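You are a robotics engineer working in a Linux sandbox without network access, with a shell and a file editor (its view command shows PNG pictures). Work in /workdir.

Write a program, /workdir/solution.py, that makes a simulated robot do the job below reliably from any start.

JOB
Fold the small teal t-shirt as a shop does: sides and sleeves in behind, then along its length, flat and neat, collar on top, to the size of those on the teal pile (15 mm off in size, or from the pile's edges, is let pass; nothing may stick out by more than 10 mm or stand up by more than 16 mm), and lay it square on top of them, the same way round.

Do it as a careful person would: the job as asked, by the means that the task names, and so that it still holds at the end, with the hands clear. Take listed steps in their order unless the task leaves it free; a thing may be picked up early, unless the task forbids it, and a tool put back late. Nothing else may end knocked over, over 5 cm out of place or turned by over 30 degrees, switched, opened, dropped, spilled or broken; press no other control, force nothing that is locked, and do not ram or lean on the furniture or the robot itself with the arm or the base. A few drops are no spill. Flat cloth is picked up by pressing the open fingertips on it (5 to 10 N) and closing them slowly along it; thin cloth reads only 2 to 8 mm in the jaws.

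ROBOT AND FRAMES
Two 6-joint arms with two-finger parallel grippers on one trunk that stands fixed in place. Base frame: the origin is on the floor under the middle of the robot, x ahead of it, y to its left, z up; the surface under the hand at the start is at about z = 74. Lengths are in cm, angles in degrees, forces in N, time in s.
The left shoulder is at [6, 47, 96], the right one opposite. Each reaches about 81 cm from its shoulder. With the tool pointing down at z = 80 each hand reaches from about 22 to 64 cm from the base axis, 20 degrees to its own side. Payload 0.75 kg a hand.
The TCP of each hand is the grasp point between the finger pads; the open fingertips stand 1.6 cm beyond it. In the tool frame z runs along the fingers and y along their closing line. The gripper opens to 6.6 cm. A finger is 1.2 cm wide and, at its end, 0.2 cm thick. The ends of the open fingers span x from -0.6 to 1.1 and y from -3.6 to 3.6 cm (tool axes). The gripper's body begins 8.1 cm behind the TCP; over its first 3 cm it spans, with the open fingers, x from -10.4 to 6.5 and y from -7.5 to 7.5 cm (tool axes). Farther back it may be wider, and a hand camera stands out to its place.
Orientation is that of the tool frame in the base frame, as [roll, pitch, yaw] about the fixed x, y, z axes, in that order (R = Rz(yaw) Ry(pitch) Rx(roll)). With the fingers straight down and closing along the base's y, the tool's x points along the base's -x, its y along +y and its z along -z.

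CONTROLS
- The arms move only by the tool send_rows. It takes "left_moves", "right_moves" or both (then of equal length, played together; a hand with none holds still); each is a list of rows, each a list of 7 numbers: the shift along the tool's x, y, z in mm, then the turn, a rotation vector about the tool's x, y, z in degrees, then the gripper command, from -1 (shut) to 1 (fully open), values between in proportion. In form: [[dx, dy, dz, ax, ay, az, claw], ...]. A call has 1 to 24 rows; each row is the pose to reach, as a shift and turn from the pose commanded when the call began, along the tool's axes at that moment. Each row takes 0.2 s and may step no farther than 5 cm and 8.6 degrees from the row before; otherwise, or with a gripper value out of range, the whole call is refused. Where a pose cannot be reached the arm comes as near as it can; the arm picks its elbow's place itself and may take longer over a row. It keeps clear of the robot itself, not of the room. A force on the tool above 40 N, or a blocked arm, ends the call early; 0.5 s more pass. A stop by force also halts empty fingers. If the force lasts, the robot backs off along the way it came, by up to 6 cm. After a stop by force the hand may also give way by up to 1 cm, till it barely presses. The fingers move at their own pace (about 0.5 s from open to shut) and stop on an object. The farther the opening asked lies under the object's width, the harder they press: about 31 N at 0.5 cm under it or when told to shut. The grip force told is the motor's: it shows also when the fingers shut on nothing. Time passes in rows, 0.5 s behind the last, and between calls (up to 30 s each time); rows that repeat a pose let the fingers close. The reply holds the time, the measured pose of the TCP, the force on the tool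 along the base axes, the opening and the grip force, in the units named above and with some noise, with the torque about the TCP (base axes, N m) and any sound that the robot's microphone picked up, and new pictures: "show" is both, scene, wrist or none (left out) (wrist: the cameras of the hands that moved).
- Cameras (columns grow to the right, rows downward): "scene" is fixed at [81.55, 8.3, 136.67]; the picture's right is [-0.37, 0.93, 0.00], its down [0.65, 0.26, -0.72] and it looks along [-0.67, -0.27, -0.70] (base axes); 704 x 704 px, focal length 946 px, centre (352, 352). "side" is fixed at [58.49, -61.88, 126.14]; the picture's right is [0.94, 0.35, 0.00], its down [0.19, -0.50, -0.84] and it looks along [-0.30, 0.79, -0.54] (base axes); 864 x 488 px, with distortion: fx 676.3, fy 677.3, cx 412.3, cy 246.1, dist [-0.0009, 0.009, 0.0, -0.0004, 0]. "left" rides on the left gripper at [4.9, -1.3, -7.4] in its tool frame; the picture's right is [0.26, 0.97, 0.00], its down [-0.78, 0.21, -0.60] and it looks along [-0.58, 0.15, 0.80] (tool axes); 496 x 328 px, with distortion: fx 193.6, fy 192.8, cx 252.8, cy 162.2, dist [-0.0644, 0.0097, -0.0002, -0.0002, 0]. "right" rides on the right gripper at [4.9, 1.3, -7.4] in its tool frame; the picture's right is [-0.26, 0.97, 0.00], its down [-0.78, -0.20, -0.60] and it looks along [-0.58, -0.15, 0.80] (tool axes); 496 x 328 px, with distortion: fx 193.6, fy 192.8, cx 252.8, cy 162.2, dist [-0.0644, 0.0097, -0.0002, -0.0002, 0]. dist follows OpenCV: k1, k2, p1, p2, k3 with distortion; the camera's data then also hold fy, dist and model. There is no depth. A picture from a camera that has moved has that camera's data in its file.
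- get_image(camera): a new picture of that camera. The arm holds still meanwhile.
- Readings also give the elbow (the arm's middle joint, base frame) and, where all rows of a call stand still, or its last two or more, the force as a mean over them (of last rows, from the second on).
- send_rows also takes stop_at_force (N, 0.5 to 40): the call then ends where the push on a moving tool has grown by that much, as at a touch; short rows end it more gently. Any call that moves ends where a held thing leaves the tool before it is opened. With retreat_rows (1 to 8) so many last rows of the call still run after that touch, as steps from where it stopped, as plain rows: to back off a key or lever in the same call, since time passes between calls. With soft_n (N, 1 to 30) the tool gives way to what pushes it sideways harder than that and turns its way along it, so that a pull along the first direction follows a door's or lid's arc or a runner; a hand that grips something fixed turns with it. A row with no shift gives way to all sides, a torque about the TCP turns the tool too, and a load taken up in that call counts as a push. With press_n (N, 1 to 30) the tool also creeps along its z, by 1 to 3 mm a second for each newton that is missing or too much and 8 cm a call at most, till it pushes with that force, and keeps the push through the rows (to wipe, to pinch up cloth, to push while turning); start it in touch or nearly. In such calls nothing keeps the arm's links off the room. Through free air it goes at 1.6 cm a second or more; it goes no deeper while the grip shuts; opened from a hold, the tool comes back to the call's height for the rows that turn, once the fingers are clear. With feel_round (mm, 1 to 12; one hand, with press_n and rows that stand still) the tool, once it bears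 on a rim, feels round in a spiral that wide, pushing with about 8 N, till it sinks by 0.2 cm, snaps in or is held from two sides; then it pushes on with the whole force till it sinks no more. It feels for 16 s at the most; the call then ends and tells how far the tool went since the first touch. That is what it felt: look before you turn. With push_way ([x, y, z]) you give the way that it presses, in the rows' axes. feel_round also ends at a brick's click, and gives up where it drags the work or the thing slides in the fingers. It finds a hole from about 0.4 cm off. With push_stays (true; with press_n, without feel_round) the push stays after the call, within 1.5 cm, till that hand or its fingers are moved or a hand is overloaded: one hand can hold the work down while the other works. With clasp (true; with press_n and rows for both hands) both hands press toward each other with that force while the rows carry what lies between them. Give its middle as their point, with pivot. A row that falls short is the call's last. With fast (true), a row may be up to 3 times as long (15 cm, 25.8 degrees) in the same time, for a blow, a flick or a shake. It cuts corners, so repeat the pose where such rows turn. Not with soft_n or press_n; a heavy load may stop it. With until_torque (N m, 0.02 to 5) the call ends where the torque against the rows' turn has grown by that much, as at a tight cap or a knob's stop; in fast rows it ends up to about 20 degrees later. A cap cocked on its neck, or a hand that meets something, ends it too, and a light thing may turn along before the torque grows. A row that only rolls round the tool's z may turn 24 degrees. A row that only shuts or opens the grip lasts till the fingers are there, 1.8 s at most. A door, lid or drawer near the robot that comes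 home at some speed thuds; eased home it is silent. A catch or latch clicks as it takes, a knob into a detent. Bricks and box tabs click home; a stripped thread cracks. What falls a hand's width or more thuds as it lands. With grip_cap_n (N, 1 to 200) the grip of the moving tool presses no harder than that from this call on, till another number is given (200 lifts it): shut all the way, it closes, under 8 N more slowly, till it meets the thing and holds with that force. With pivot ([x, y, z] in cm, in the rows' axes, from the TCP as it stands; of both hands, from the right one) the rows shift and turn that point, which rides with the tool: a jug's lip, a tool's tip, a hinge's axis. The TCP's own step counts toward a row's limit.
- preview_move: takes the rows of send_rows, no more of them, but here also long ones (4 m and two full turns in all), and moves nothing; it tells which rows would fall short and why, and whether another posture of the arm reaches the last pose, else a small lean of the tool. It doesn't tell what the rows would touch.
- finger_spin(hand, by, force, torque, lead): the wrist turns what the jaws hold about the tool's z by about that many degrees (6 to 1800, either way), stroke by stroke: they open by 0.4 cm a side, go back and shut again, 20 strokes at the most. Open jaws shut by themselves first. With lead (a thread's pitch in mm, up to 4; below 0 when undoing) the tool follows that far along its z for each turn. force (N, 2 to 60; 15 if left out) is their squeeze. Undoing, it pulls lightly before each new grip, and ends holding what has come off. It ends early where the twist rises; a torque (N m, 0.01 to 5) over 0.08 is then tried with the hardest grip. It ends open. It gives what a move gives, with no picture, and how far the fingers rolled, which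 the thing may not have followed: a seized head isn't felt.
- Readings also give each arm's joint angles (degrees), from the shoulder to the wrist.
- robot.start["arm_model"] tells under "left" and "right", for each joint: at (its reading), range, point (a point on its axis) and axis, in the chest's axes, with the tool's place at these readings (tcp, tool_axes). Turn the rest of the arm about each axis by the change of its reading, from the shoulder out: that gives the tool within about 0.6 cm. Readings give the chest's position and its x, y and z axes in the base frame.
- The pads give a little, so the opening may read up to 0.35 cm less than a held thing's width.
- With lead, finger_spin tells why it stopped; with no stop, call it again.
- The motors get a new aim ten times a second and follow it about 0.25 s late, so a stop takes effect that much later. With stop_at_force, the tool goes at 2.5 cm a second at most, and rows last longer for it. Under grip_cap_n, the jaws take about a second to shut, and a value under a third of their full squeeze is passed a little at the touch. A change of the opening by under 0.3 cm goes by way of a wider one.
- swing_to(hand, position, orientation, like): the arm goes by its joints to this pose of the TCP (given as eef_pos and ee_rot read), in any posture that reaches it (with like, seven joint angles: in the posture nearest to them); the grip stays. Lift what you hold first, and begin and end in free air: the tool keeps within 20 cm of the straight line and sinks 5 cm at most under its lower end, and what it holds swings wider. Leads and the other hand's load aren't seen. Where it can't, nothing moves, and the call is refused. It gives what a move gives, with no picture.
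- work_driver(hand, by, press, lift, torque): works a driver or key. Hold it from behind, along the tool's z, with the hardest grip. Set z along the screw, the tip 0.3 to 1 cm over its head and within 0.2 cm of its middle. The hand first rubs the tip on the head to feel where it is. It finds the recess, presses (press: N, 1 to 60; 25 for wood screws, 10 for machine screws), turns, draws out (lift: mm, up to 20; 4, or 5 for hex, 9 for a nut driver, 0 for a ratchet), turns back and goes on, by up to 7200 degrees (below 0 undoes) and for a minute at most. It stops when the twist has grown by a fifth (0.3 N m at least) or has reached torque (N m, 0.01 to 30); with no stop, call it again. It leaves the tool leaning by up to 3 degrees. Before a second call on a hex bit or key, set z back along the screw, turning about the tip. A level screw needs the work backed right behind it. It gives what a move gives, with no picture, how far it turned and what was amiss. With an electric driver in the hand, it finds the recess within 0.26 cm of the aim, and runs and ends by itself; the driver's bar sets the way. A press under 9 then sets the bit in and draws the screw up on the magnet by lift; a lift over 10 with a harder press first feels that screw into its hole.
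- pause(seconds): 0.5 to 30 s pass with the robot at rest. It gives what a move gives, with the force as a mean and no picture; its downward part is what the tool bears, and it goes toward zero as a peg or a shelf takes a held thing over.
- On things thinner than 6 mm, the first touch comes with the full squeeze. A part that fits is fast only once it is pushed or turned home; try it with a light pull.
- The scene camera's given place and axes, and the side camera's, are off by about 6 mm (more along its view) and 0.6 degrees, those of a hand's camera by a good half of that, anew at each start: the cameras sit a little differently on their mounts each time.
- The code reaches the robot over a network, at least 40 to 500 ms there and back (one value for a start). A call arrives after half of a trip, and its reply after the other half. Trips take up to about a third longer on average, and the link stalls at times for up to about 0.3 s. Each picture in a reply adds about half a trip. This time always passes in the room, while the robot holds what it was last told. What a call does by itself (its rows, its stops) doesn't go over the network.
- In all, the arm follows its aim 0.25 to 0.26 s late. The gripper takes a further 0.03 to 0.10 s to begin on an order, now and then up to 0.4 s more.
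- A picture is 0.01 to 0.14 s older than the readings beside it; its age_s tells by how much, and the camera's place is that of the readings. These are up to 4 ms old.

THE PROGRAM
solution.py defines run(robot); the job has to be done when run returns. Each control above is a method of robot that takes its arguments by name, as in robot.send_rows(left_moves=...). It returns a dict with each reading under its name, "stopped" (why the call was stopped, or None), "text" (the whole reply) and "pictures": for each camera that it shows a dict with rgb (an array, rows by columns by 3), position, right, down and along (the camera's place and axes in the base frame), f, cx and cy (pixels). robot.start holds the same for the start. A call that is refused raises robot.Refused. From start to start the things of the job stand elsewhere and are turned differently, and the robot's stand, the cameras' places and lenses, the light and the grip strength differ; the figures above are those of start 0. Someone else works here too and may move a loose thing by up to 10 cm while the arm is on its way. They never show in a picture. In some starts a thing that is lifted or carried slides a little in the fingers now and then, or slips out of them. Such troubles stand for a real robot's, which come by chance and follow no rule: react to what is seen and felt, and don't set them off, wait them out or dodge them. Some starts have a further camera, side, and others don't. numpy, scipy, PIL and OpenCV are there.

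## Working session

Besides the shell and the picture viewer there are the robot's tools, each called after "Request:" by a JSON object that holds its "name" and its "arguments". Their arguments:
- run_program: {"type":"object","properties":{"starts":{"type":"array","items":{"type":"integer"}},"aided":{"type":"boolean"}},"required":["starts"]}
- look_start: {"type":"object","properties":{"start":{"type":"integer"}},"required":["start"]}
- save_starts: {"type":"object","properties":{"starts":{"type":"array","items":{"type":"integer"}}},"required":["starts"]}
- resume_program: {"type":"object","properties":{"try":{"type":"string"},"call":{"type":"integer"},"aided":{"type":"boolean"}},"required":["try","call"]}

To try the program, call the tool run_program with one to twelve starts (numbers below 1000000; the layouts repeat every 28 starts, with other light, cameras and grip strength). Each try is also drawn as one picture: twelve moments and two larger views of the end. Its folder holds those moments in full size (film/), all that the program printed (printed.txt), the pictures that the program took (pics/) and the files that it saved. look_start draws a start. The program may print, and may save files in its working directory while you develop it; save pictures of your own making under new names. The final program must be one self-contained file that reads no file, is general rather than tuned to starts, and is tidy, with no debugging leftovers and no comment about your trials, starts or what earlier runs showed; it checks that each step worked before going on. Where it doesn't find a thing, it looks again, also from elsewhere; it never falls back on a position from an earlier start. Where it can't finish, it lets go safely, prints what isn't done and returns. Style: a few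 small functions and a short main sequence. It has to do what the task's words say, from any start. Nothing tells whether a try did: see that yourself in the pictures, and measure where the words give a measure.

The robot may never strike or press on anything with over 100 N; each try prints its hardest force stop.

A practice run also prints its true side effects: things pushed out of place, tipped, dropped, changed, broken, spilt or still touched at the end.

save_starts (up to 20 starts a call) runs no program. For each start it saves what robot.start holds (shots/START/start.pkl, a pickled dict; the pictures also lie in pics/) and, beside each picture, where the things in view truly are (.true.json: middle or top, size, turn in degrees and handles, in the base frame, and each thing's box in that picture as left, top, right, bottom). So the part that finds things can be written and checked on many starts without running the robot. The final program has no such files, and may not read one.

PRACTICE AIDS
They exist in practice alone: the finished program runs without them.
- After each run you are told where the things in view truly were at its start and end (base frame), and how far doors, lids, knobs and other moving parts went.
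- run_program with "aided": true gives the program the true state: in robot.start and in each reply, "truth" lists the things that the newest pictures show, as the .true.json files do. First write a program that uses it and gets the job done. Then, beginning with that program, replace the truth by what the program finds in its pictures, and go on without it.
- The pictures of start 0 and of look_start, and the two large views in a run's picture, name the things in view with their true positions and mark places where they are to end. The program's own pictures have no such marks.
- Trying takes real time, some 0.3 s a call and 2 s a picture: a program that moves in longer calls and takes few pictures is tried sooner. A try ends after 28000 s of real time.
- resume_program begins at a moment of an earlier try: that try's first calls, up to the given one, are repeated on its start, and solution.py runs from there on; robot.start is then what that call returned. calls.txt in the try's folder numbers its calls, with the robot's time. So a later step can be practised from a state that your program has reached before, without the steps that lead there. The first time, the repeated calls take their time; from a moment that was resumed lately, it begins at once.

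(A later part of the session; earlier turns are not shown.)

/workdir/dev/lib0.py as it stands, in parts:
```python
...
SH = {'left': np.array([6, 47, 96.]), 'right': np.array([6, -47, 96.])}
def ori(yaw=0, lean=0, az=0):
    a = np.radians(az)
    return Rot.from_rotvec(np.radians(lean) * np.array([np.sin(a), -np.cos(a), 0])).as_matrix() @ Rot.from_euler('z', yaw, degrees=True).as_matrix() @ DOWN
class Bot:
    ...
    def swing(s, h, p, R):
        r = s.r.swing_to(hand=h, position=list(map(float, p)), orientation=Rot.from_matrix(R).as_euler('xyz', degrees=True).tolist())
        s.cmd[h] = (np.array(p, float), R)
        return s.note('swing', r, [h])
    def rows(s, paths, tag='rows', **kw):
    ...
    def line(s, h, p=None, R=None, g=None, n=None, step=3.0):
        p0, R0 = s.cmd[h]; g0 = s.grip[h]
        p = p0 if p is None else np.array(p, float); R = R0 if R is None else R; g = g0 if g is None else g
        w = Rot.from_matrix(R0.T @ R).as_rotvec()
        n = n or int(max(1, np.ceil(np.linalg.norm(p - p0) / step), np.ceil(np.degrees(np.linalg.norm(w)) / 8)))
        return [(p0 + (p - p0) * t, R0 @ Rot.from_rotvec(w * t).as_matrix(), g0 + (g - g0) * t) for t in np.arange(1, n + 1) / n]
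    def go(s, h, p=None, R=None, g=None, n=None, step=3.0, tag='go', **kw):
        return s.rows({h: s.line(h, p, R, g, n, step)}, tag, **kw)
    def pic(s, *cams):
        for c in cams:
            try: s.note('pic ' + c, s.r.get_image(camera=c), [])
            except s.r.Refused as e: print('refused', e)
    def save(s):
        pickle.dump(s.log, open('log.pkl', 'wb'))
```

View /workdir/tmp/m.png

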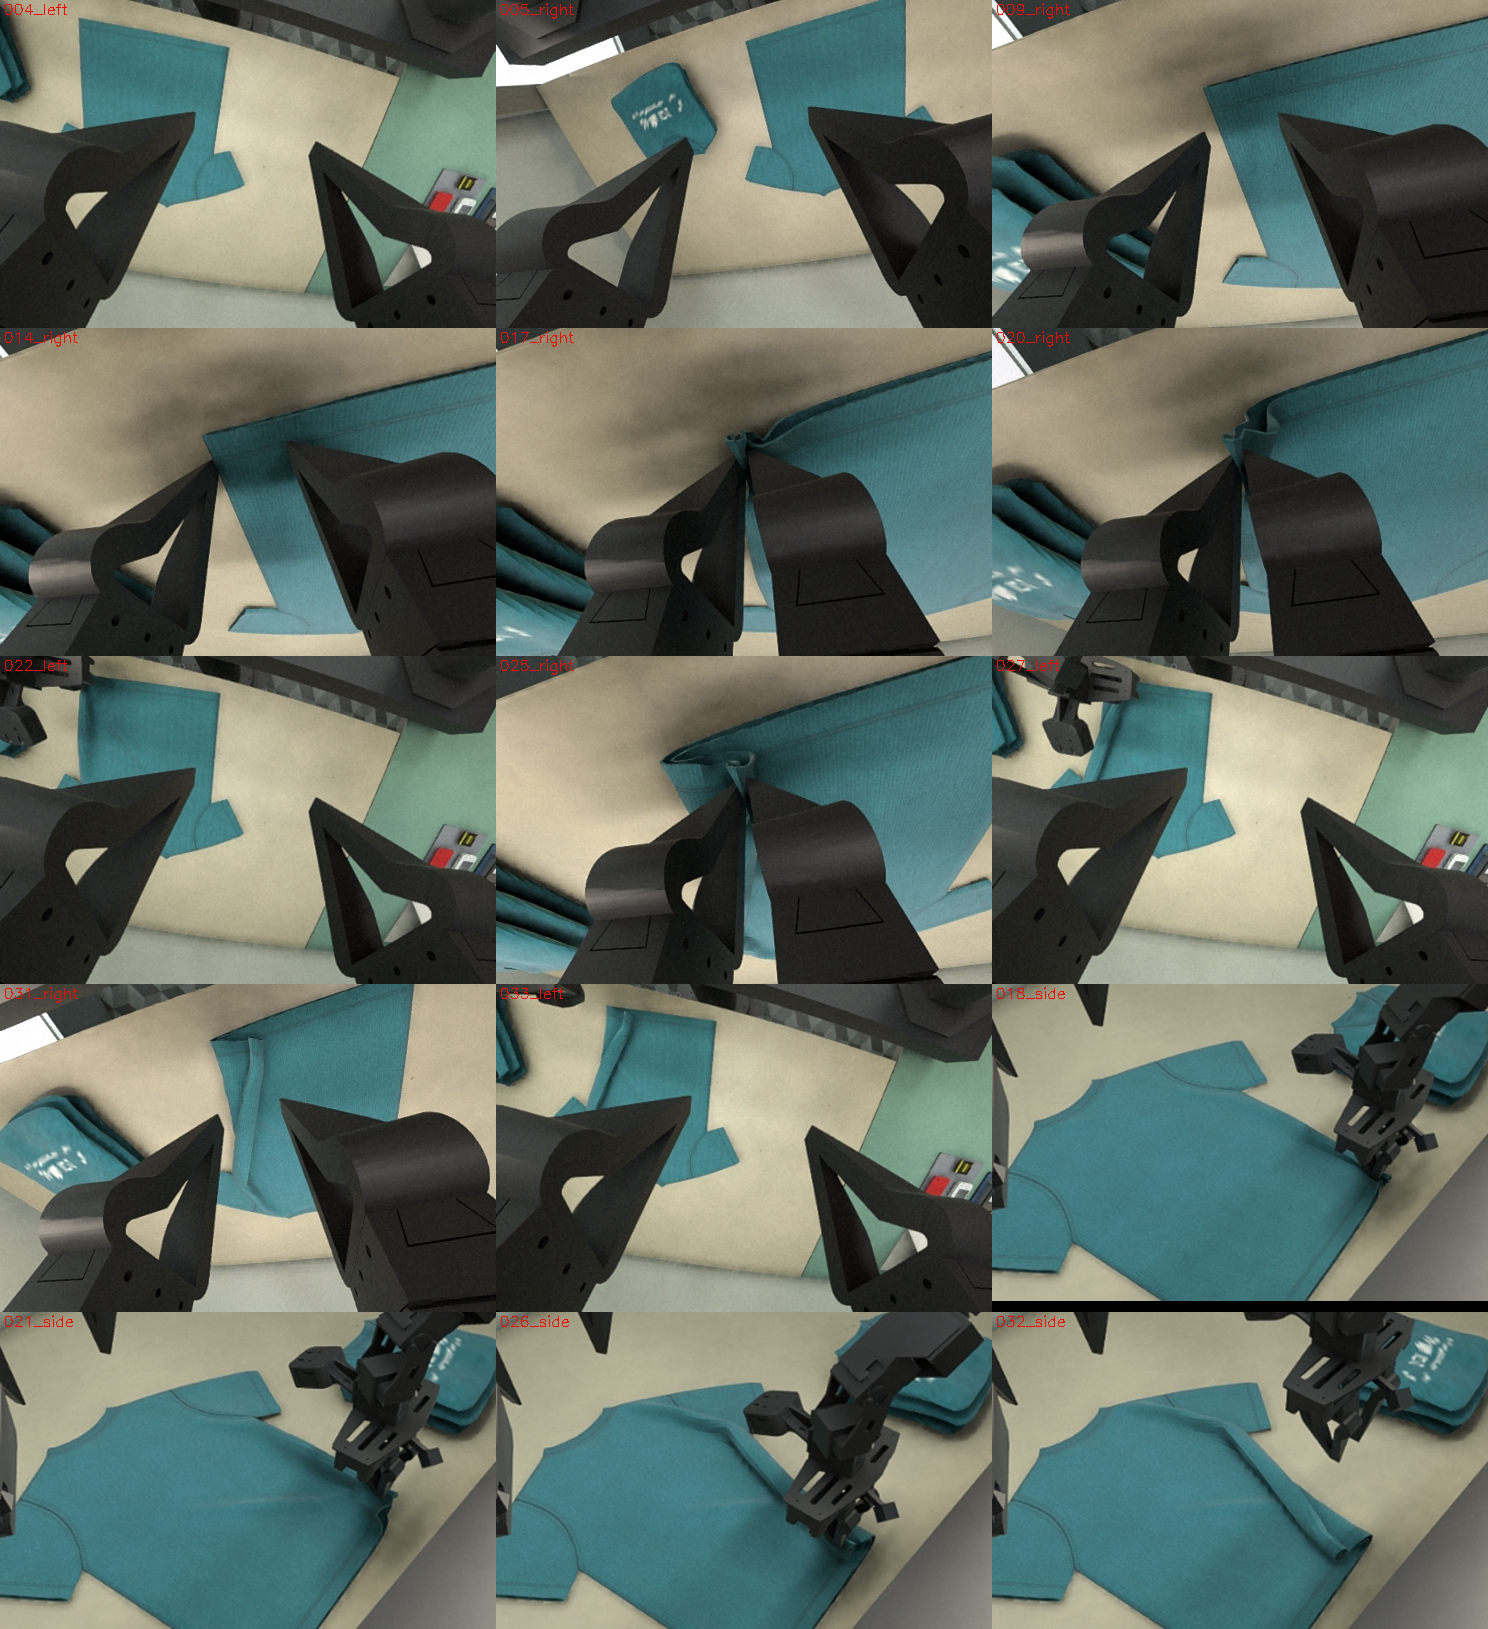

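```bash
cd /workdir && cat > tools/geo.py <<'E'
import pickle, json, numpy as np, cv2
from scipy.spatial.transform import Rotation as Rot
def load(s):
    d=pickle.load(open(f'/workdir/shots/{s}/start.pkl','rb'))
    t=json.load(open(f'/workdir/shots/{s}/pics/000_scene.true.json'))['things']
    return d,t
def axes(c):
    A=np.array([c['right'],c['down'],c['along']],float); u,_,v=np.linalg.svd(A); return u@v
def proj(c,P,corr=None):
    A=axes(c); p=np.array(c['position'],float)
    if corr is not None: A=A@Rot.from_rotvec(np.radians(corr[3:])).as_matrix().T; p=p+corr[:3]
    q=(np.asarray(P,float)-p)@A.T
    z=np.maximum(q[...,2],1e-3); x,y=q[...,0]/z,q[...,1]/z
    k1,k2,p1,p2,k3=c.get('dist',np.zeros(5)); r=np.minimum(x*x+y*y,6); g=1+k1*r+k2*r*r+k3*r**3
    return np.stack([c['cx']+c['f']*(x*g+2*p1*x*y+p2*(r+2*x*x)), c['cy']+c.get('fy',c['f'])*(y*g+p1*(r+2*y*y)+2*p2*x*y)],-1)
def top(c,z=74.2,x=(10,80),y=(-65,35),k=8,corr=None):
    X,Y=np.meshgrid(np.arange(x[1],x[0],-1/k),np.arange(y[1],y[0],-1/k),indexing='ij')
    uv=proj(c,np.stack([X,Y,np.full_like(X,z)],-1),corr).astype(np.float32)
    return cv2.remap(c['rgb'],uv[...,0],uv[...,1],cv2.INTER_CUBIC)
def grid(im,x,y,k,step=5):
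    im=im.copy()
    for a in range(int(np.ceil(x[0]/step))*step,int(x[1])+1,step):
        for b in range(int(np.ceil(y[0]/step))*step,int(y[1])+1,step):
            cv2.circle(im,(int(round((y[1]-b)*k)),int(round((x[1]-a)*k))),1,(255,0,0),-1)
        cv2.putText(im,str(a),(0,int((x[1]-a)*k)+4),0,0.35,(255,255,0))
    for b in range(int(np.ceil(y[0]/step))*step,int(y[1])+1,step): cv2.putText(im,str(b),(int((y[1]-b)*k)-8,10),0,0.35,(255,255,0))
    return im
E
cat > tools/t1.py <<'E'
from geo import *
ims=[]
for s,cam in ((17,'side'),(24,'side'),(1,'side'),(21,'side')):
    d,t=load(s); c=np.array(t[0]['own_corners']); o=(c[0]+c[1])/2; v=(c[1]-c[0])+(c[2]-c[3]); v[2]=0; v/=np.linalg.norm(v); u=np.array([v[1],-v[0],0])
    print([( round((p-o)@u,2), round((p-o)@v,2)) for p in list(c)+[np.array(t[0]['neck']),np.array(t[0]['centre'])]])
    k=14; U,V=np.meshgrid(np.arange(45,-10,-1/k),np.arange(27,-27,-1/k),indexing='ij')
    uv=proj(d['pictures'][cam],o+U[...,None]*u+V[...,None]*v).astype(np.float32)
    ims.append(grid(cv2.remap(d['pictures'][cam]['rgb'],uv[...,0],uv[...,1],cv2.INTER_CUBIC),(-10,45),(-27,27),k))
cv2.imwrite('/workdir/tmp/m.png',np.vstack([np.hstack(ims[:2]),np.hstack(ims[2:])])[...,::-1])
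E
python3 tools/t1.py
```

```text
[(np.float64(0.02), np.float64(-15.06)), (np.float64(-0.02), np.float64(15.06)), (np.float64(30.58), np.float64(22.99)), (np.float64(30.53), np.float64(-23.12)), (np.float64(38.51), np.float64(-0.01)), (np.float64(20.5), np.float64(-0.06))]
[(np.float64(0.03), np.float64(-15.07)), (np.float64(-0.03), np.float64(15.07)), (np.float64(30.62), np.float64(23.01)), (np.float64(30.56), np.float64(-23.04)), (np.float64(38.55), np.float64(-0.02)), (np.float64(20.53), np.float64(-0.0))]
[(np.float64(0.03), np.float64(-15.07)), (np.float64(-0.03), np.float64(15.07)), (np.float64(30.66), np.float64(23.0)), (np.float64(30.6), np.float64(-23.04)), (np.float64(38.54), np.float64(-0.07)), (np.float64(20.52), np.float64(-0.07))]
[(np.float64(-0.02), np.float64(-15.11)), (np.float64(0.02), np.float64(15.11)), (np.float64(30.6), np.float64(23.07)), (np.float64(30.63), np.float64(-22.96)), (np.float64(38.52), np.float64(-0.01)), (np.float64(20.51), np.float64(0.0))]
```

View /workdir/tmp/m.png

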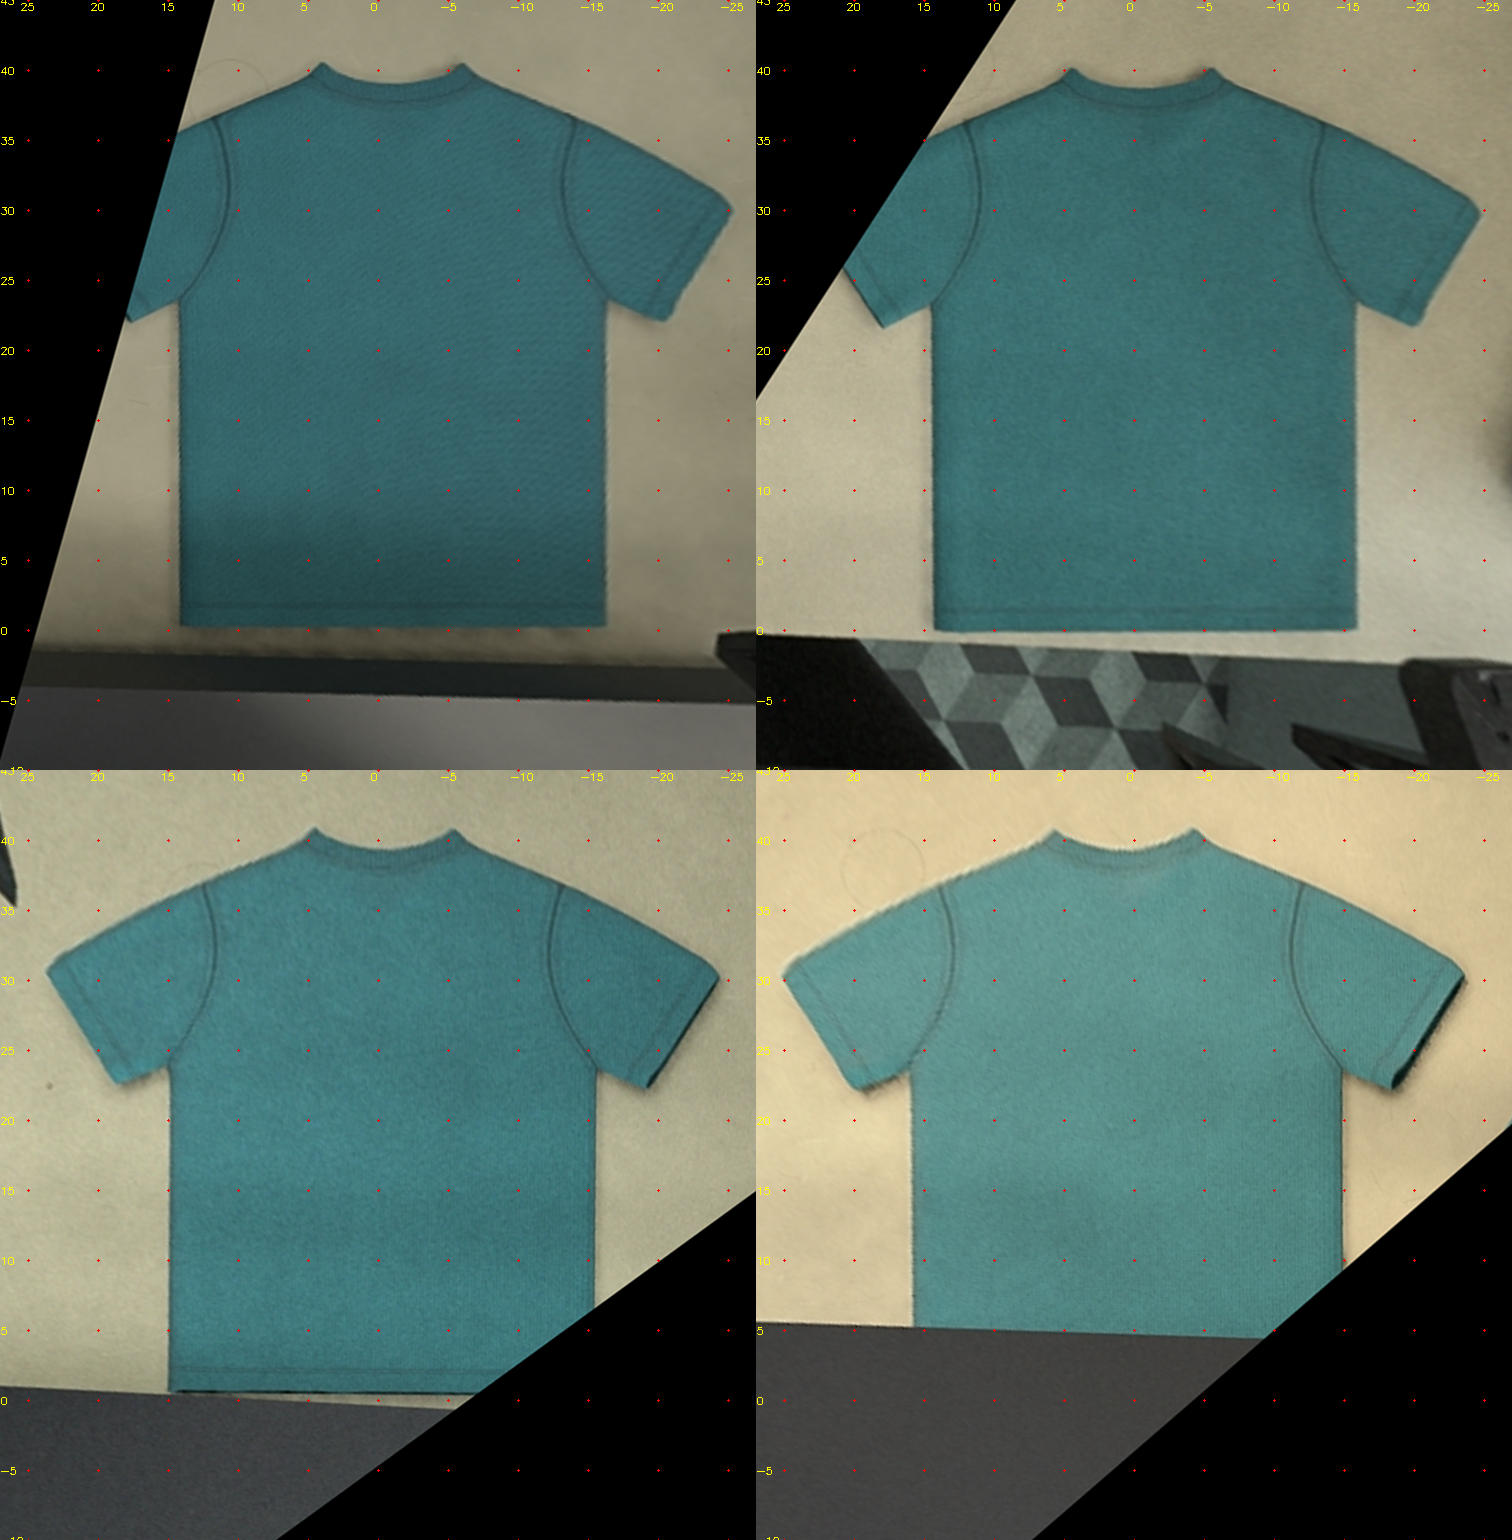

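```bash
cd /workdir && cat > tools/fit0.py <<'E'
from geo import *
from scipy.optimize import least_squares
from scipy.ndimage import map_coordinates
HALF=[(0,15.1),(23.3,15.15),(21.85,18.8),(29.9,23.95),(30.8,23.1),(36.3,12.7),(38.95,6.4),(40.15,5.0),(39.1,3.0),(38.7,0.8)]
SHIRT=np.array(HALF+[(a,-b) for a,b in HALF[::-1]])
def outline(poly,step=1.0,margin=0.5):
    P,N=[],[]
    for a,b in zip(poly,np.roll(poly,-1,0)):
        L=np.linalg.norm(b-a); d=(b-a)/L
        for t in (np.linspace(margin,L-margin,int(L/step)+1) if L>2*margin+0.5 else [L/2]): P.append(a+d*t); N.append([-d[1],d[0]])
    return np.array(P),np.array(N)
def maps(c):
    f=c['rgb'].astype(np.float32); g=cv2.GaussianBlur(f,(0,0),0.8)
    return ((g[...,1]+g[...,2])/2-g[...,0])/(g.sum(-1)+25), g[...,0]
def edges(c,P,N,corr,reach):
    T,R=c.setdefault('maps',maps(c)) if 'maps' not in c else c['maps']
    uv=proj(c,P,corr); tg=proj(c,P+0.1*np.cross(N,[0,0,1]),corr)-uv; n=np.stack([-tg[:,1],tg[:,0]],1); n/=np.linalg.norm(n,axis=1)[:,None]+1e-9
    n*=np.sign(((proj(c,P+0.1*N,corr)-uv)*n).sum(1))[:,None]
    s=np.arange(-reach-4,reach+4.1,0.5); q=uv[:,None]+n[:,None]*s[None,:,None]
    t=map_coordinates(T,[q[...,1],q[...,0]],order=1,cval=np.nan); r=map_coordinates(R,[q[...,1],q[...,0]],order=1,cval=np.nan)
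    with np.errstate(invalid='ignore'):
        ok=(t[:,:-16]>0.09)&(t[:,16:]<0.05)&(r[:,16:]>1.3*r[:,:-16])&(r[:,16:]>60)
    g=np.nan_to_num(r[:,9:-7]-r[:,7:-9]); sc=np.where(ok,g,0); i=sc.argmax(1); k=np.arange(len(P))
    good=(sc[k,i]>4)&(i>0)&(i<sc.shape[1]-1); i=np.clip(i,1,sc.shape[1]-2)
    a,b,d=g[k,i-1],g[k,i],g[k,i+1]; off=s[8+i]+0.5*np.clip(0.5*(a-d)/(a-2*b+d-1e-6),-1,1)
    return good,uv+n*off[:,None],n
def truepose(t):
    c=np.array(t['own_corners']); o=(c[0]+c[1])/2; v=(c[1]-c[0])+(c[2]-c[3]); w=np.array(t['neck'])-o; 
    a=(np.arctan2(-v[0],v[1])*2+np.arctan2(w[1],w[0]))/3
    return np.array([o[0],o[1],a])
def world(pose,P,N,z=74.25):
    c,s=np.cos(pose[2]),np.sin(pose[2]); M=np.array([[c,s,0],[-s,c,0]])
    return P@M+[pose[0],pose[1],z],N@M
def fitcam(c,pose,sig=(1.0,4)):
    P,N=world(pose,*outline(SHIRT,0.5)); corr=np.zeros(6)
    for reach in (25,15,8,4,3):
        g,uv,n=edges(c,P,N,corr,reach)
        def f(x):
            e=((proj(c,P[g],x)-uv[g])*n[g]).sum(1); k=reach/4
            return np.r_[np.sign(e)*k*np.sqrt(np.log1p((e/k)**2))/1.0,x[:3]/sig[0],x[3:]/sig[1]]
        r=least_squares(f,corr); corr=r.x
    return corr,g.sum(),np.sqrt(np.mean(r.fun[:-6]**2)),np.sqrt(np.diag(np.linalg.inv(r.jac.T@r.jac)))
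if __name__=='__main__':
    np.set_printoptions(precision=2,suppress=True,linewidth=200)
    for cam in ('right','left'):
        A=[]
        for s in range(28):
            d,t=load(s); corr,n,e,sd=fitcam(d['pictures'][cam],truepose(t[0])); A.append(corr)
            print(cam,s,corr,n,round(e,2),sd)
        print(np.mean(A,0),np.std(A,0))
E
python3 tools/fit0.py
```

```text
right 0 [ 0.77  0.04 -0.1  -0.08  0.58 -0.61] 176 0.37 [0.16 0.12 0.12 0.19 0.24 0.09]
right 1 [ 0.82 -0.2  -0.41 -2.42 -1.66  6.53] 156 0.35 [0.26 0.16 0.17 0.24 0.31 0.11]
right 2 [ 0.88 -0.49 -0.71  1.41  0.78  2.07] 115 0.34 [0.29 0.15 0.19 0.24 0.42 0.17]
right 3 [-0.12  0.31 -0.08  0.82 -2.71  1.46] 198 0.32 [0.16 0.22 0.15 0.31 0.22 0.09]
right 4 [ 0.05  0.26 -0.15  1.41 -2.06  5.05] 128 0.26 [0.21 0.11 0.15 0.19 0.34 0.13]
right 5 [ 0.91 -1.12  0.78  0.45  1.61 -1.37] 178 0.34 [0.15 0.19 0.15 0.31 0.21 0.09]
right 6 [ 0.64 -0.4   0.17  2.12  1.9   0.17] 161 0.38 [0.21 0.14 0.16 0.21 0.29 0.1 ]
right 7 [ 0.97  0.39 -0.07  0.74  1.82  0.53] 187 0.31 [0.22 0.2  0.16 0.26 0.28 0.09]
right 8 [ 0.79  0.32 -0.63 -2.12  1.1  -1.43] 53 0.21 [0.74 0.82 0.72 1.63 1.34 0.47]
right 9 [-0.17  0.72 -1.18 -0.69 -3.3   0.16] 97 0.31 [0.49 0.24 0.37 0.38 0.75 0.19]
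right 10 [ 0.46  0.54 -0.03 -1.44 -1.2  -0.37] 137 0.27 [0.22 0.14 0.15 0.22 0.35 0.13]
right 11 [ 0.23 -0.46 -0.1  -1.61 -2.38  6.35] 167 0.36 [0.19 0.21 0.21 0.32 0.28 0.1 ]
right 12 [ 0.42 -0.53 -0.25  0.53  0.63  2.85] 212 0.39 [0.17 0.19 0.11 0.26 0.22 0.11]
right 13 [ 1.39  0.25 -0.09 -4.15 -1.13  4.01] 153 0.33 [0.27 0.18 0.17 0.24 0.34 0.11]
right 14 [ 0.07 -0.9   0.05  4.09  1.67  3.41] 186 0.33 [0.18 0.21 0.21 0.33 0.26 0.09]
right 15 [-0.01 -0.32 -0.5   2.31  0.8   1.44] 92 0.28 [0.56 0.28 0.51 0.31 1.   0.43]
right 16 [-0.02  0.7   0.49  2.07  0.8  -3.48] 219 0.35 [0.18 0.17 0.12 0.21 0.23 0.09]
right 17 [ 0.31 -0.15 -0.88  1.15 -0.03  1.53] 64 0.27 [0.73 0.48 0.41 0.59 1.05 0.6 ]
right 18 [-0.86 -0.37 -1.15 -0.44 -1.09  0.7 ] 107 0.39 [0.52 0.2  0.29 0.33 0.9  0.18]
right 19 [ 0.76 -0.75 -0.22  4.71  0.59  3.67] 179 0.34 [0.24 0.21 0.2  0.29 0.31 0.1 ]
right 20 [ 0.99  0.06 -0.56  3.54  0.42 -1.19] 153 0.37 [0.33 0.18 0.22 0.25 0.43 0.11]
right 21 [ 1.7  -0.89 -0.25  0.71  3.92  2.83] 122 0.32 [0.28 0.16 0.17 0.25 0.4  0.14]
right 22 [ 1.23 -0.92 -0.38  1.18  1.63  0.61] 116 0.25 [0.34 0.16 0.22 0.25 0.46 0.15]
right 23 [ 0.54  0.5  -0.39  0.49  0.35 -4.66] 56 0.19 [0.73 0.8  0.7  1.23 1.17 0.46]
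right 24 [ 0.28 -0.05  0.28  4.16  1.62 -1.94] 191 0.42 [0.19 0.1  0.15 0.17 0.22 0.1 ]
right 25 [ 0.25 -0.45  0.24 -0.92  0.71  1.46] 190 0.35 [0.14 0.14 0.12 0.2  0.22 0.11]
right 26 [ 0.09 -1.56  1.1   1.04  2.98  4.41] 248 0.21 [0.13 0.24 0.13 0.28 0.18 0.11]
right 27 [ 0.63  0.63 -0.26  2.72  0.62 -1.46] 189 0.33 [0.2  0.16 0.13 0.22 0.26 0.09]
[ 0.5  -0.17 -0.19  0.78  0.32  1.17] [0.53 0.59 0.5  2.05 1.68 2.72]
left 0 [ 0.04  0.4  -0.87 -1.45 -3.88 -3.05] 172 0.28 [0.2  0.17 0.26 0.34 0.23 0.12]
left 1 [0.83 0.88 0.1  1.92 0.27 2.04] 184 0.31 [0.13 0.18 0.1  0.26 0.2  0.08]
left 2 [ 0.61  0.16  0.23 -2.14  1.15  0.59] 182 0.31 [0.17 0.18 0.17 0.26 0.25 0.09]
left 3 [ 0.8   0.32  0.73 -2.04  2.9  -0.02] 166 0.37 [0.18 0.12 0.14 0.19 0.25 0.09]
left 4 [ 0.14  0.28  0.28  0.16 -0.59 -1.96] 188 0.31 [0.14 0.21 0.09 0.29 0.2  0.09]
left 5 [ 0.96  0.6   0.19 -1.47  0.94  0.11] 168 0.34 [0.2  0.19 0.21 0.3  0.3  0.1 ]
left 6 [ 1.07 -0.15  0.35 -0.6   1.68  3.65] 176 0.33 [0.14 0.15 0.1  0.22 0.22 0.08]
left 7 [ 0.57  0.56 -0.09 -2.33  1.8   1.29] 192 0.29 [0.16 0.22 0.16 0.31 0.23 0.09]
left 8 [-0.4  -0.44  0.17 -1.65 -1.48  1.27] 186 0.29 [0.12 0.19 0.13 0.28 0.21 0.08]
left 9 [ 1.18  0.39 -0.46 -0.17 -0.72  0.02] 158 0.36 [0.17 0.2  0.15 0.31 0.28 0.09]
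left 10 [ 0.22 -0.23  0.27  0.07  0.04  4.29] 193 0.31 [0.14 0.16 0.12 0.23 0.21 0.08]
left 11 [ 0.31  0.37  0.06  0.63 -0.76  0.62] 183 0.29 [0.12 0.17 0.1  0.25 0.19 0.08]
left 12 [ 0.32  0.13  0.83 -2.76  2.31  0.87] 205 0.35 [0.18 0.15 0.14 0.21 0.25 0.09]
left 13 [ 0.65  0.3   0.26  2.71 -0.86  1.37] 188 0.33 [0.17 0.17 0.15 0.24 0.25 0.12]
left 14 [ 0.64 -0.41 -0.65  0.86 -1.96 -1.22] 184 0.3 [0.13 0.18 0.1  0.25 0.2  0.08]
left 15 [ 0.46  0.89  0.64 -1.11  1.59 -2.47] 192 0.27 [0.17 0.19 0.12 0.27 0.22 0.1 ]
left 16 [ 0.19  0.81  0.14  1.49 -1.03 -2.67] 207 0.25 [0.18 0.24 0.11 0.3  0.21 0.1 ]
left 17 [-0.38  0.31  0.01 -2.22 -0.67 -3.73] 209 0.25 [0.18 0.25 0.1  0.31 0.21 0.1 ]
left 18 [ 0.39  1.66  1.4  -2.13  6.83 -0.78] 256 0.32 [0.18 0.2  0.11 0.24 0.23 0.1 ]
left 19 [-0.5  -1.17 -0.29 -0.31 -4.8   1.95] 193 0.32 [0.18 0.18 0.13 0.24 0.24 0.09]
left 20 [ 0.41  0.12  0.18 -1.5  -0.76  1.24] 191 0.3 [0.12 0.18 0.08 0.27 0.18 0.08]
left 21 [ 0.29  0.47  0.71 -2.3   1.1  -0.08] 181 0.34 [0.16 0.19 0.13 0.28 0.24 0.09]
left 22 [ 0.21  0.07  0.57  0.74  0.62 -0.37] 230 0.23 [0.05 0.13 0.07 0.2  0.1  0.09]
left 23 [-0.09 -0.48 -0.44  2.04 -5.71 -2.86] 201 0.23 [0.16 0.2  0.08 0.26 0.19 0.1 ]
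left 24 [ 0.06 -0.03  0.27 -1.46  1.1   2.89] 194 0.33 [0.12 0.18 0.13 0.29 0.18 0.08]
left 25 [ 0.1   0.88  0.28  0.02  1.61 -0.33] 233 0.22 [0.13 0.19 0.17 0.25 0.21 0.11]
left 26 [ 0.06  0.38 -0.29 -0.16 -2.84 -1.81] 182 0.31 [0.16 0.16 0.13 0.25 0.22 0.11]
left 27 [ 0.4   0.14 -0.12 -1.57 -1.39  1.  ] 180 0.31 [0.21 0.25 0.24 0.35 0.3  0.1 ]
[ 0.34  0.26  0.16 -0.6  -0.13  0.07] [0.41 0.53 0.47 1.48 2.44 1.99]
```

```bash
cd /workdir && cat > dev/e2.py <<'E'
def run(robot):
    b = Bot(robot)
    rng = np.random.default_rng(1)
    try:
        cen = np.array(robot.start['truth'][0]['centre'])
        park = {'left': [33, 36, 103], 'right': [33, -36, 103]}
        for h in SH: b.swing(h, park[h], ori())
        for h, sg in (('right', -1), ('left', 1)):
            k = 0
            while k < 22:
                p = np.array([rng.uniform(26, 58), sg * rng.uniform(-14, 40), rng.uniform(84, 108)])
                az = np.degrees(np.arctan2(*(p - SH[h])[1::-1]))
                R = ori(rng.uniform(-100, 100) + az * 0.5, rng.choice([0, 0, 15, 30]), az + rng.uniform(-60, 60))
                if np.linalg.norm(p - 20 * R[:, 2] - SH[h]) > 59 or (p[1] < -20 and p[2] < 90) or (p[0] < 32 and p[2] < 88): continue
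                c = p + R @ [4.9, -1.3 * sg, -7.4]; d = R @ [-0.35, 0.1 * sg, 0.93]
                hit = c + d * (74 - c[2]) / d[2]
                if np.linalg.norm(hit[:2] - cen[:2]) > 22: continue
                path = b.line(h, p, R, step=4); path += path[-1:]
                b.rows({h: path}); b.pic(h); k += 1
            b.go(h, park[h], ori())
            for g in (0.4, 0, -0.3, -1):
                b.go(h, b.cmd[h][0] + [0, 0, 0.5], g=g, n=3); b.pic(h)
    finally:
        b.save()
E
cat dev/lib0.py dev/e2.py > solution.py
```

```text
(no output)
```

Request:
{"name": "run_program", "arguments": {"starts": [0,1,19,13], "aided": true}}

```text
start 0: the program ran to its end; ended at 178 s after 108 calls; force stops 0; side effects: none; picture: runs/005_start0/film.png
truly, at the start (base frame, cm): small teal t-shirt middle [49.9, -12.0, 74.2], its own corners (two of the hem, then the upper outer ends) [[29.9, -27.8, 74.2], [28.9, 2.4, 74.3], [59.2, 11.4, 74.3], [60.8, -34.6, 74.3]], the middle of its top edge [67.9, -11.4, 74.2], 100% lying open; folded teal t-shirt middle [43.7, -49.2, 79.1], turned -101.0 degrees; folded teal t-shirt middle [43.0, -49.2, 77.0], turned -100.0 degrees; folded teal t-shirt middle [43.5, -49.8, 75.0], turned -102.0 degrees
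truly, at the end (base frame, cm): small teal t-shirt middle [49.9, -12.0, 74.2], its own corners (two of the hem, then the upper outer ends) [[29.9, -27.8, 74.2], [28.9, 2.4, 74.3], [59.2, 11.4, 74.3], [60.8, -34.6, 74.3]], the middle of its top edge [67.9, -11.4, 74.2], 100% lying open; folded teal t-shirt middle [43.7, -49.2, 79.1], turned -101.0 degrees; folded teal t-shirt middle [43.0, -49.2, 77.0], turned -100.0 degrees; folded teal t-shirt middle [43.5, -49.8, 75.0], turned -102.0 degrees
85] pic left real=141 clock=None stopped=None
[86] rows real=143 clock=139.1 stopped=None
     left cmd [52.49  1.64 89.72] pos [52.21, 2.03, 86.88] rot [-159.4, 18.4, -171.0] F [12.4, -12.2, -2.6] gap 6.61 0.0
[87] pic left real=144 clock=None stopped=None
[88] rows real=146 clock=142.2 stopped=None
     left cmd [45.35 -0.41 89.14] pos [45.29, 0.02, 88.3] rot [-166.1, -1.3, -119.1] F [-10.5, 13.1, -1.3] gap 6.61 0.0
[89] pic left real=147 clock=None stopped=None
[90] rows real=151 clock=148.1 stopped=None
     left cmd [33.47  7.77 90.6 ] pos [33.36, 7.96, 89.03] rot [167.0, 2.4, 63.3] F [6.9, -9.4, -3.4] gap 6.61 0.0
[91] pic left real=152 clock=None stopped=None
[92] rows real=157 clock=153.7 stopped=None
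     left cmd [30.97  9.83 94.08] pos [30.86, 9.98, 92.81] rot [-152.5, 7.7, -140.6] F [4.7, -6.6, -3.1] gap 6.61 0.1
[93] pic left real=158 clock=None stopped=None
[94] rows real=161 clock=158.9 stopped=None
     left cmd [43.33  8.67 99.91] pos [43.15, 8.86, 99.08] rot [-179.0, -0.4, 70.4] F [-12.0, 12.1, -4.8] gap 6.61 0.1
[95] pic left real=162 clock=None stopped=None
[96] rows real=164 clock=162.5 stopped=None
     left cmd [32.56 -6.6  93.85] pos [32.28, -6.25, 93.06] rot [-168.9, 8.3, 152.6] F [-0.5, 2.3, 2.3] gap 6.61 0.1
[97] pic left real=166 clock=None stopped=None
[98] rows real=168 clock=166.5 stopped=None
     left cmd [ 41.49  22.43 103.03] pos [41.59, 22.51, 101.86] rot [151.9, 1.1, 72.6] F [8.4, -5.4, 1.6] gap 6.61 0.1
[99] pic left real=169 clock=None stopped=None
[100] go real=172 clock=170.6 stopped=None
     left cmd [ 33.  36. 103.] pos [33.13, 35.93, 102.51] rot [179.4, -0.9, 179.6] F [7.9, -2.7, 1.8] gap 6.61 0.0
[101] go real=173 clock=172.0 stopped=None
     left cmd [ 33.   36.  103.5] pos [32.89, 36.08, 102.6] rot [179.3, -1.5, 179.8] F [1.8, -0.5, -4.7] gap 4.65 0.0
[102] pic left real=175 clock=None stopped=None
[103] go real=176 clock=173.8 stopped=None
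     left cmd [ 33.  36. 104.] pos [32.91, 36.08, 103.16] rot [179.3, -1.5, 179.8] F [0.6, 1.0, -4.8] gap 3.33 0.0
[104] pic left real=177 clock=None stopped=None
[105] go real=178 clock=175.8 stopped=None
     left cmd [ 33.   36.  104.5] pos [32.88, 35.97, 103.53] rot [179.4, -1.6, 179.9] F [1.7, 0.3, -5.4] gap 2.3 0.1
[106] pic left real=179 clock=None stopped=None
[107] go real=179 clock=177.6 stopped=None
     left cmd [ 33.  36. 105.] pos [32.82, 35.99, 104.04] rot [179.2, -1.7, 179.8] F [0.1, -0.7, -4.2] gap 0.0 23.9
[108] pic left real=180 clock=None stopped=None

start 1: the program ran to its end; ended at 164 s after 108 calls; force stops 0; side effects: none; picture: runs/005_start1/film.png
truly, at the start (base frame, cm): small teal t-shirt middle [42.5, -3.0, 74.2], its own corners (two of the hem, then the upper outer ends) [[22.7, -18.9, 74.2], [21.3, 11.2, 74.3], [51.6, 20.5, 74.3], [53.6, -25.5, 74.3]], the middle of its top edge [60.5, -2.2, 74.2], 100% lying open; folded teal t-shirt middle [34.5, -43.9, 79.1], turned -87.0 degrees; folded teal t-shirt middle [33.9, -43.7, 77.0], turned -86.0 degrees; folded teal t-shirt middle [34.6, -44.4, 75.0], turned -89.0 degrees
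truly, at the end (base frame, cm): small teal t-shirt middle [42.5, -3.0, 74.2], its own corners (two of the hem, then the upper outer ends) [[22.7, -18.9, 74.2], [21.3, 11.2, 74.3], [51.6, 20.5, 74.3], [53.6, -25.5, 74.3]], the middle of its top edge [60.5, -2.2, 74.2], 100% lying open; folded teal t-shirt middle [34.5, -43.9, 79.1], turned -87.0 degrees; folded teal t-shirt middle [33.9, -43.7, 77.0], turned -86.0 degrees
ic left real=138 clock=None stopped=None
[86] rows real=140 clock=130.9 stopped=None
     left cmd [32.79 18.15 97.06] pos [32.84, 18.16, 95.97] rot [-151.6, -5.7, -173.0] F [7.9, -5.9, -1.8] gap 6.6 0.0
[87] pic left real=141 clock=None stopped=None
[88] rows real=145 clock=135.7 stopped=None
     left cmd [53.59  7.98 87.56] pos [53.29, 8.3, 86.56] rot [166.5, -1.4, 62.7] F [-7.2, 6.7, 1.4] gap 6.6 0.0
[89] pic left real=145 clock=None stopped=None
[90] rows real=149 clock=141.6 stopped=None
     left cmd [45.35 -0.41 89.14] pos [45.07, -0.06, 86.54] rot [-167.5, -1.1, -119.1] F [13.9, -18.5, -0.9] gap 6.6 0.1
[91] pic left real=151 clock=None stopped=None
[92] rows real=154 clock=146.4 stopped=None
     left cmd [41.13 17.12 92.72] pos [41.02, 17.15, 91.21] rot [-179.0, -1.5, 104.8] F [10.1, -8.7, -2.0] gap 6.6 0.1
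[93] pic left real=155 clock=None stopped=None
[94] rows real=156 clock=149.0 stopped=None
     left cmd [33.47  7.77 90.6 ] pos [33.26, 8.01, 89.01] rot [167.4, 2.2, 62.8] F [6.7, -10.0, -2.3] gap 6.6 0.0
[95] pic left real=158 clock=None stopped=None
[96] rows real=161 clock=153.1 stopped=None
     left cmd [32.65 12.35 95.6 ] pos [32.73, 10.77, 92.53] rot [-180.0, -15.1, -50.0] F [6.8, -8.6, -1.9] gap 6.6 0.0
[97] pic left real=162 clock=None stopped=None
[98] rows real=163 clock=154.4 stopped=None
     left cmd [ 35.69  10.91 103.17] pos [32.72, 10.78, 92.54] rot [-180.0, -15.1, -50.0] F [5.5, -8.0, -1.8] gap 6.6 0.0
[99] pic left real=163 clock=None stopped=None
[100] go real=165 clock=157.3 stopped=None
     left cmd [ 33.  36. 103.] pos [13.25, -5.18, 92.88] rot [-177.7, -15.7, -56.6] F [-0.6, 10.4, -1.7] gap 6.6 0.1
[101] go real=167 clock=158.7 stopped=None
     left cmd [ 33.   36.  103.5] pos [13.37, -5.21, 92.98] rot [-177.6, -15.6, -56.6] F [0.4, -2.7, -0.8] gap 4.61 0.1
[102] pic left real=168 clock=None stopped=None
[103] go real=169 clock=160.3 stopped=None
     left cmd [ 33.  36. 104.] pos [13.32, -5.05, 93.14] rot [-177.2, -15.1, -56.7] F [-0.6, 1.0, -2.9] gap 3.31 0.0
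[104] pic left real=170 clock=None stopped=None
[105] go real=171 clock=162.0 stopped=None
     left cmd [ 33.   36.  104.5] pos [13.31, -4.9, 93.2] rot [-176.9, -14.7, -56.6] F [0.0, 1.8, -4.5] gap 2.3 0.0
[106] pic left real=172 clock=None stopped=None
[107] go real=173 clock=163.7 stopped=None
     left cmd [ 33.  36. 105.] pos [13.13, -4.77, 93.35] rot [-177.0, -14.4, -56.5] F [1.3, -3.5, -4.4] gap 0.0 23.5
[108] pic left real=174 clock=None stopped=None

start 19: the program ran to its end; ended at 178 s after 108 calls; force stops 0; side effects: none; picture: runs/005_start19/film.png
truly, at the start (base frame, cm): small teal t-shirt middle [39.9, -7.0, 74.2], its own corners (two of the hem, then the upper outer ends) [[19.9, -22.8, 74.2], [18.9, 7.4, 74.3], [49.2, 16.4, 74.3], [50.8, -29.6, 74.3]], the middle of its top edge [57.9, -6.4, 74.2], 100% lying open; folded teal t-shirt middle [30.1, -37.5, 79.1], turned -89.0 degrees; folded teal t-shirt middle [29.5, -37.4, 77.0], turned -88.0 degrees; folded teal t-shirt middle [30.2, -38.0, 75.0], turned -90.0 degrees
truly, at the end (base frame, cm): small teal t-shirt middle [39.9, -7.0, 74.2], its own corners (two of the hem, then the upper outer ends) [[19.9, -22.8, 74.2], [18.9, 7.4, 74.3], [49.2, 16.4, 74.3], [50.8, -29.6, 74.3]], the middle of its top edge [57.9, -6.4, 74.2], 100% lying open; folded teal t-shirt middle [30.1, -37.5, 79.1], turned -89.0 degrees; folded teal t-shirt middle [29.5, -37.4, 77.0], turned -88.0 degrees; folded teal t-shirt middle [30.2, -38.0, 75.0], turned -90.0 degrees
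85] pic left real=144 clock=None stopped=None
[86] rows real=147 clock=142.2 stopped=None
     left cmd [53.59  7.98 87.56] pos [53.31, 8.37, 86.54] rot [166.5, -1.4, 63.0] F [-13.7, 10.8, -0.2] gap 6.6 0.1
[87] pic left real=149 clock=None stopped=None
[88] rows real=154 clock=148.3 stopped=None
     left cmd [45.35 -0.41 89.14] pos [45.08, -0.01, 86.94] rot [-167.3, -1.1, -118.8] F [3.7, -3.5, -2.9] gap 6.6 0.0
[89] pic left real=155 clock=None stopped=None
[90] rows real=158 clock=153.6 stopped=None
     left cmd [41.13 17.12 92.72] pos [40.81, 17.11, 91.21] rot [-178.8, -1.5, 104.5] F [10.4, -8.6, -1.4] gap 6.6 0.0
[91] pic left real=160 clock=None stopped=None
[92] rows real=161 clock=156.3 stopped=None
     left cmd [33.47  7.77 90.6 ] pos [33.32, 8.08, 89.13] rot [167.1, 2.4, 62.8] F [6.5, -10.5, -2.2] gap 6.6 0.0
[93] pic left real=162 clock=None stopped=None
[94] rows real=165 clock=160.8 stopped=None
     left cmd [32.65 12.35 95.6 ] pos [32.8, 10.7, 92.51] rot [179.9, -15.2, -49.7] F [6.8, -8.5, -2.2] gap 6.6 0.0
[95] pic left real=166 clock=None stopped=None
[96] rows real=167 clock=162.3 stopped=None
     left cmd [ 35.69  10.91 103.17] pos [32.81, 10.75, 92.49] rot [179.9, -15.1, -49.7] F [6.0, -9.3, -2.1] gap 6.6 0.0
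[97] pic left real=168 clock=None stopped=None
[98] rows real=170 clock=165.6 stopped=None
     left cmd [30.22  6.08 94.35] pos [40.99, 7.29, 86.38] rot [167.1, -9.0, 5.6] F [-8.1, 8.4, 1.1] gap 6.6 0.2
[99] pic left real=172 clock=None stopped=None
[100] go real=174 clock=169.3 stopped=None
     left cmd [ 33.  36. 103.] pos [13.28, -5.22, 92.85] rot [-178.0, -15.8, -56.4] F [-0.4, 11.7, -0.9] gap 6.6 0.1
[101] go real=175 clock=170.8 stopped=None
     left cmd [ 33.   36.  103.5] pos [13.32, -5.19, 93.01] rot [-177.6, -15.6, -56.5] F [-1.5, 6.6, -2.5] gap 4.6 0.0
[102] pic left real=176 clock=None stopped=None
[103] go real=178 clock=172.8 stopped=None
     left cmd [ 33.  36. 104.] pos [13.34, -5.02, 93.13] rot [-177.3, -15.1, -56.4] F [-0.5, 6.4, -3.7] gap 3.25 0.1
[104] pic left real=179 clock=None stopped=None
[105] go real=180 clock=174.8 stopped=None
     left cmd [ 33.   36.  104.5] pos [13.31, -5.04, 93.34] rot [-177.2, -15.0, -56.5] F [0.6, -10.2, -2.1] gap 2.35 0.0
[106] pic left real=181 clock=None stopped=None
[107] go real=182 clock=176.9 stopped=None
     left cmd [ 33.  36. 105.] pos [13.2, -4.92, 93.46] rot [-177.1, -14.9, -56.5] F [1.5, -7.7, -2.8] gap 0.0 26.0
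[108] pic left real=183 clock=None stopped=None

start 13: the program ran to its end; ended at 172 s after 108 calls; force stops 0; side effects: none; picture: runs/005_start13/film.png
truly, at the start (base frame, cm): small teal t-shirt middle [44.9, -12.0, 74.2], its own corners (two of the hem, then the upper outer ends) [[24.9, -27.8, 74.2], [23.9, 2.4, 74.3], [54.2, 11.4, 74.3], [55.8, -34.6, 74.3]], the middle of its top edge [62.9, -11.4, 74.2], 100% lying open; folded teal t-shirt middle [44.8, -47.9, 79.1], turned -93.0 degrees; folded teal t-shirt middle [44.2, -47.9, 77.0], turned -92.0 degrees; folded teal t-shirt middle [44.7, -48.4, 75.0], turned -95.0 degrees
truly, at the end (base frame, cm): small teal t-shirt middle [44.9, -12.0, 74.2], its own corners (two of the hem, then the upper outer ends) [[24.9, -27.8, 74.2], [23.9, 2.4, 74.3], [54.2, 11.4, 74.3], [55.8, -34.6, 74.3]], the middle of its top edge [62.9, -11.4, 74.2], 100% lying open; folded teal t-shirt middle [44.8, -47.9, 79.1], turned -93.0 degrees; folded teal t-shirt middle [44.2, -47.9, 77.0], turned -92.0 degrees; folded teal t-shirt middle [44.7, -48.4, 75.0], turned -95.0 degrees
6 0.0
[85] pic left real=135 clock=None stopped=None
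[86] rows real=139 clock=133.6 stopped=None
     left cmd [52.49  1.64 89.72] pos [52.38, 2.11, 87.0] rot [-159.4, 18.6, -171.3] F [14.6, -14.9, -1.8] gap 6.6 0.0
[87] pic left real=140 clock=None stopped=None
[88] rows real=142 clock=136.6 stopped=None
     left cmd [45.35 -0.41 89.14] pos [45.16, -0.0, 88.21] rot [-166.2, -1.3, -118.9] F [-12.8, 15.4, -1.4] gap 6.6 0.1
[89] pic left real=143 clock=None stopped=None
[90] rows real=147 clock=142.6 stopped=None
     left cmd [33.47  7.77 90.6 ] pos [33.38, 8.12, 89.11] rot [167.1, 2.4, 63.0] F [7.8, -11.2, -1.8] gap 6.6 0.1
[91] pic left real=148 clock=None stopped=None
[92] rows real=151 clock=147.9 stopped=None
     left cmd [30.97  9.83 94.08] pos [31.05, 9.89, 92.93] rot [-152.1, 7.9, -140.6] F [5.8, -9.4, -2.8] gap 6.6 0.1
[93] pic left real=152 clock=None stopped=None
[94] rows real=155 clock=153.1 stopped=None
     left cmd [43.33  8.67 99.91] pos [43.22, 8.84, 99.06] rot [-178.8, -0.5, 70.0] F [-12.2, 12.5, -5.5] gap 6.6 0.0
[95] pic left real=156 clock=None stopped=None
[96] rows real=159 clock=156.7 stopped=None
     left cmd [32.56 -6.6  93.85] pos [32.55, -6.27, 93.0] rot [-168.9, 8.4, 153.0] F [0.0, 0.1, 2.9] gap 6.6 0.0
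[97] pic left real=160 clock=None stopped=None
[98] rows real=163 clock=160.3 stopped=None
     left cmd [ 41.49  22.43 103.03] pos [41.4, 22.24, 102.02] rot [151.6, 1.0, 73.0] F [8.0, -6.2, 2.0] gap 6.6 0.0
[99] pic left real=164 clock=None stopped=None
[100] go real=166 clock=164.4 stopped=None
     left cmd [ 33.  36. 103.] pos [33.11, 35.87, 102.44] rot [179.6, -0.7, 179.8] F [6.9, -2.7, 1.6] gap 6.6 0.1
[101] go real=167 clock=165.7 stopped=None
     left cmd [ 33.   36.  103.5] pos [32.82, 35.99, 102.56] rot [179.4, -1.3, 179.9] F [0.7, -0.7, -5.8] gap 4.6 0.1
[102] pic left real=169 clock=None stopped=None
[103] go real=170 clock=167.7 stopped=None
     left cmd [ 33.  36. 104.] pos [32.8, 36.01, 103.06] rot [179.4, -1.6, 179.9] F [-0.8, -0.4, -5.2] gap 3.31 0.0
[104] pic left real=171 clock=None stopped=None
[105] go real=172 clock=169.9 stopped=None
     left cmd [ 33.   36.  104.5] pos [32.76, 36.09, 103.48] rot [179.3, -1.6, 179.8] F [-0.5, 0.4, -5.3] gap 2.31 0.0
[106] pic left real=173 clock=None stopped=None
[107] go real=174 clock=171.7 stopped=None
     left cmd [ 33.  36. 105.] pos [32.84, 36.07, 104.02] rot [179.4, -1.5, 179.9] F [-2.0, 0.8, -4.7] gap 0.0 24.7
[108] pic left real=175 clock=None stopped=None
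```

```bash
cd /workdir; ls runs; for r in runs/*start{0,1,19,13}; do [ -f $r/printed.txt ] && (grep real= $r/printed.txt | tail -1; grep stopped $r/printed.txt | grep -v None); done
```

```text
002_start0
004_start3
005_start0
005_start1
005_start13
005_start19
[108] pic left real=180 clock=None stopped=None
[108] pic left real=174 clock=None stopped=None
[108] pic left real=183 clock=None stopped=None
[108] pic left real=175 clock=None stopped=None
```

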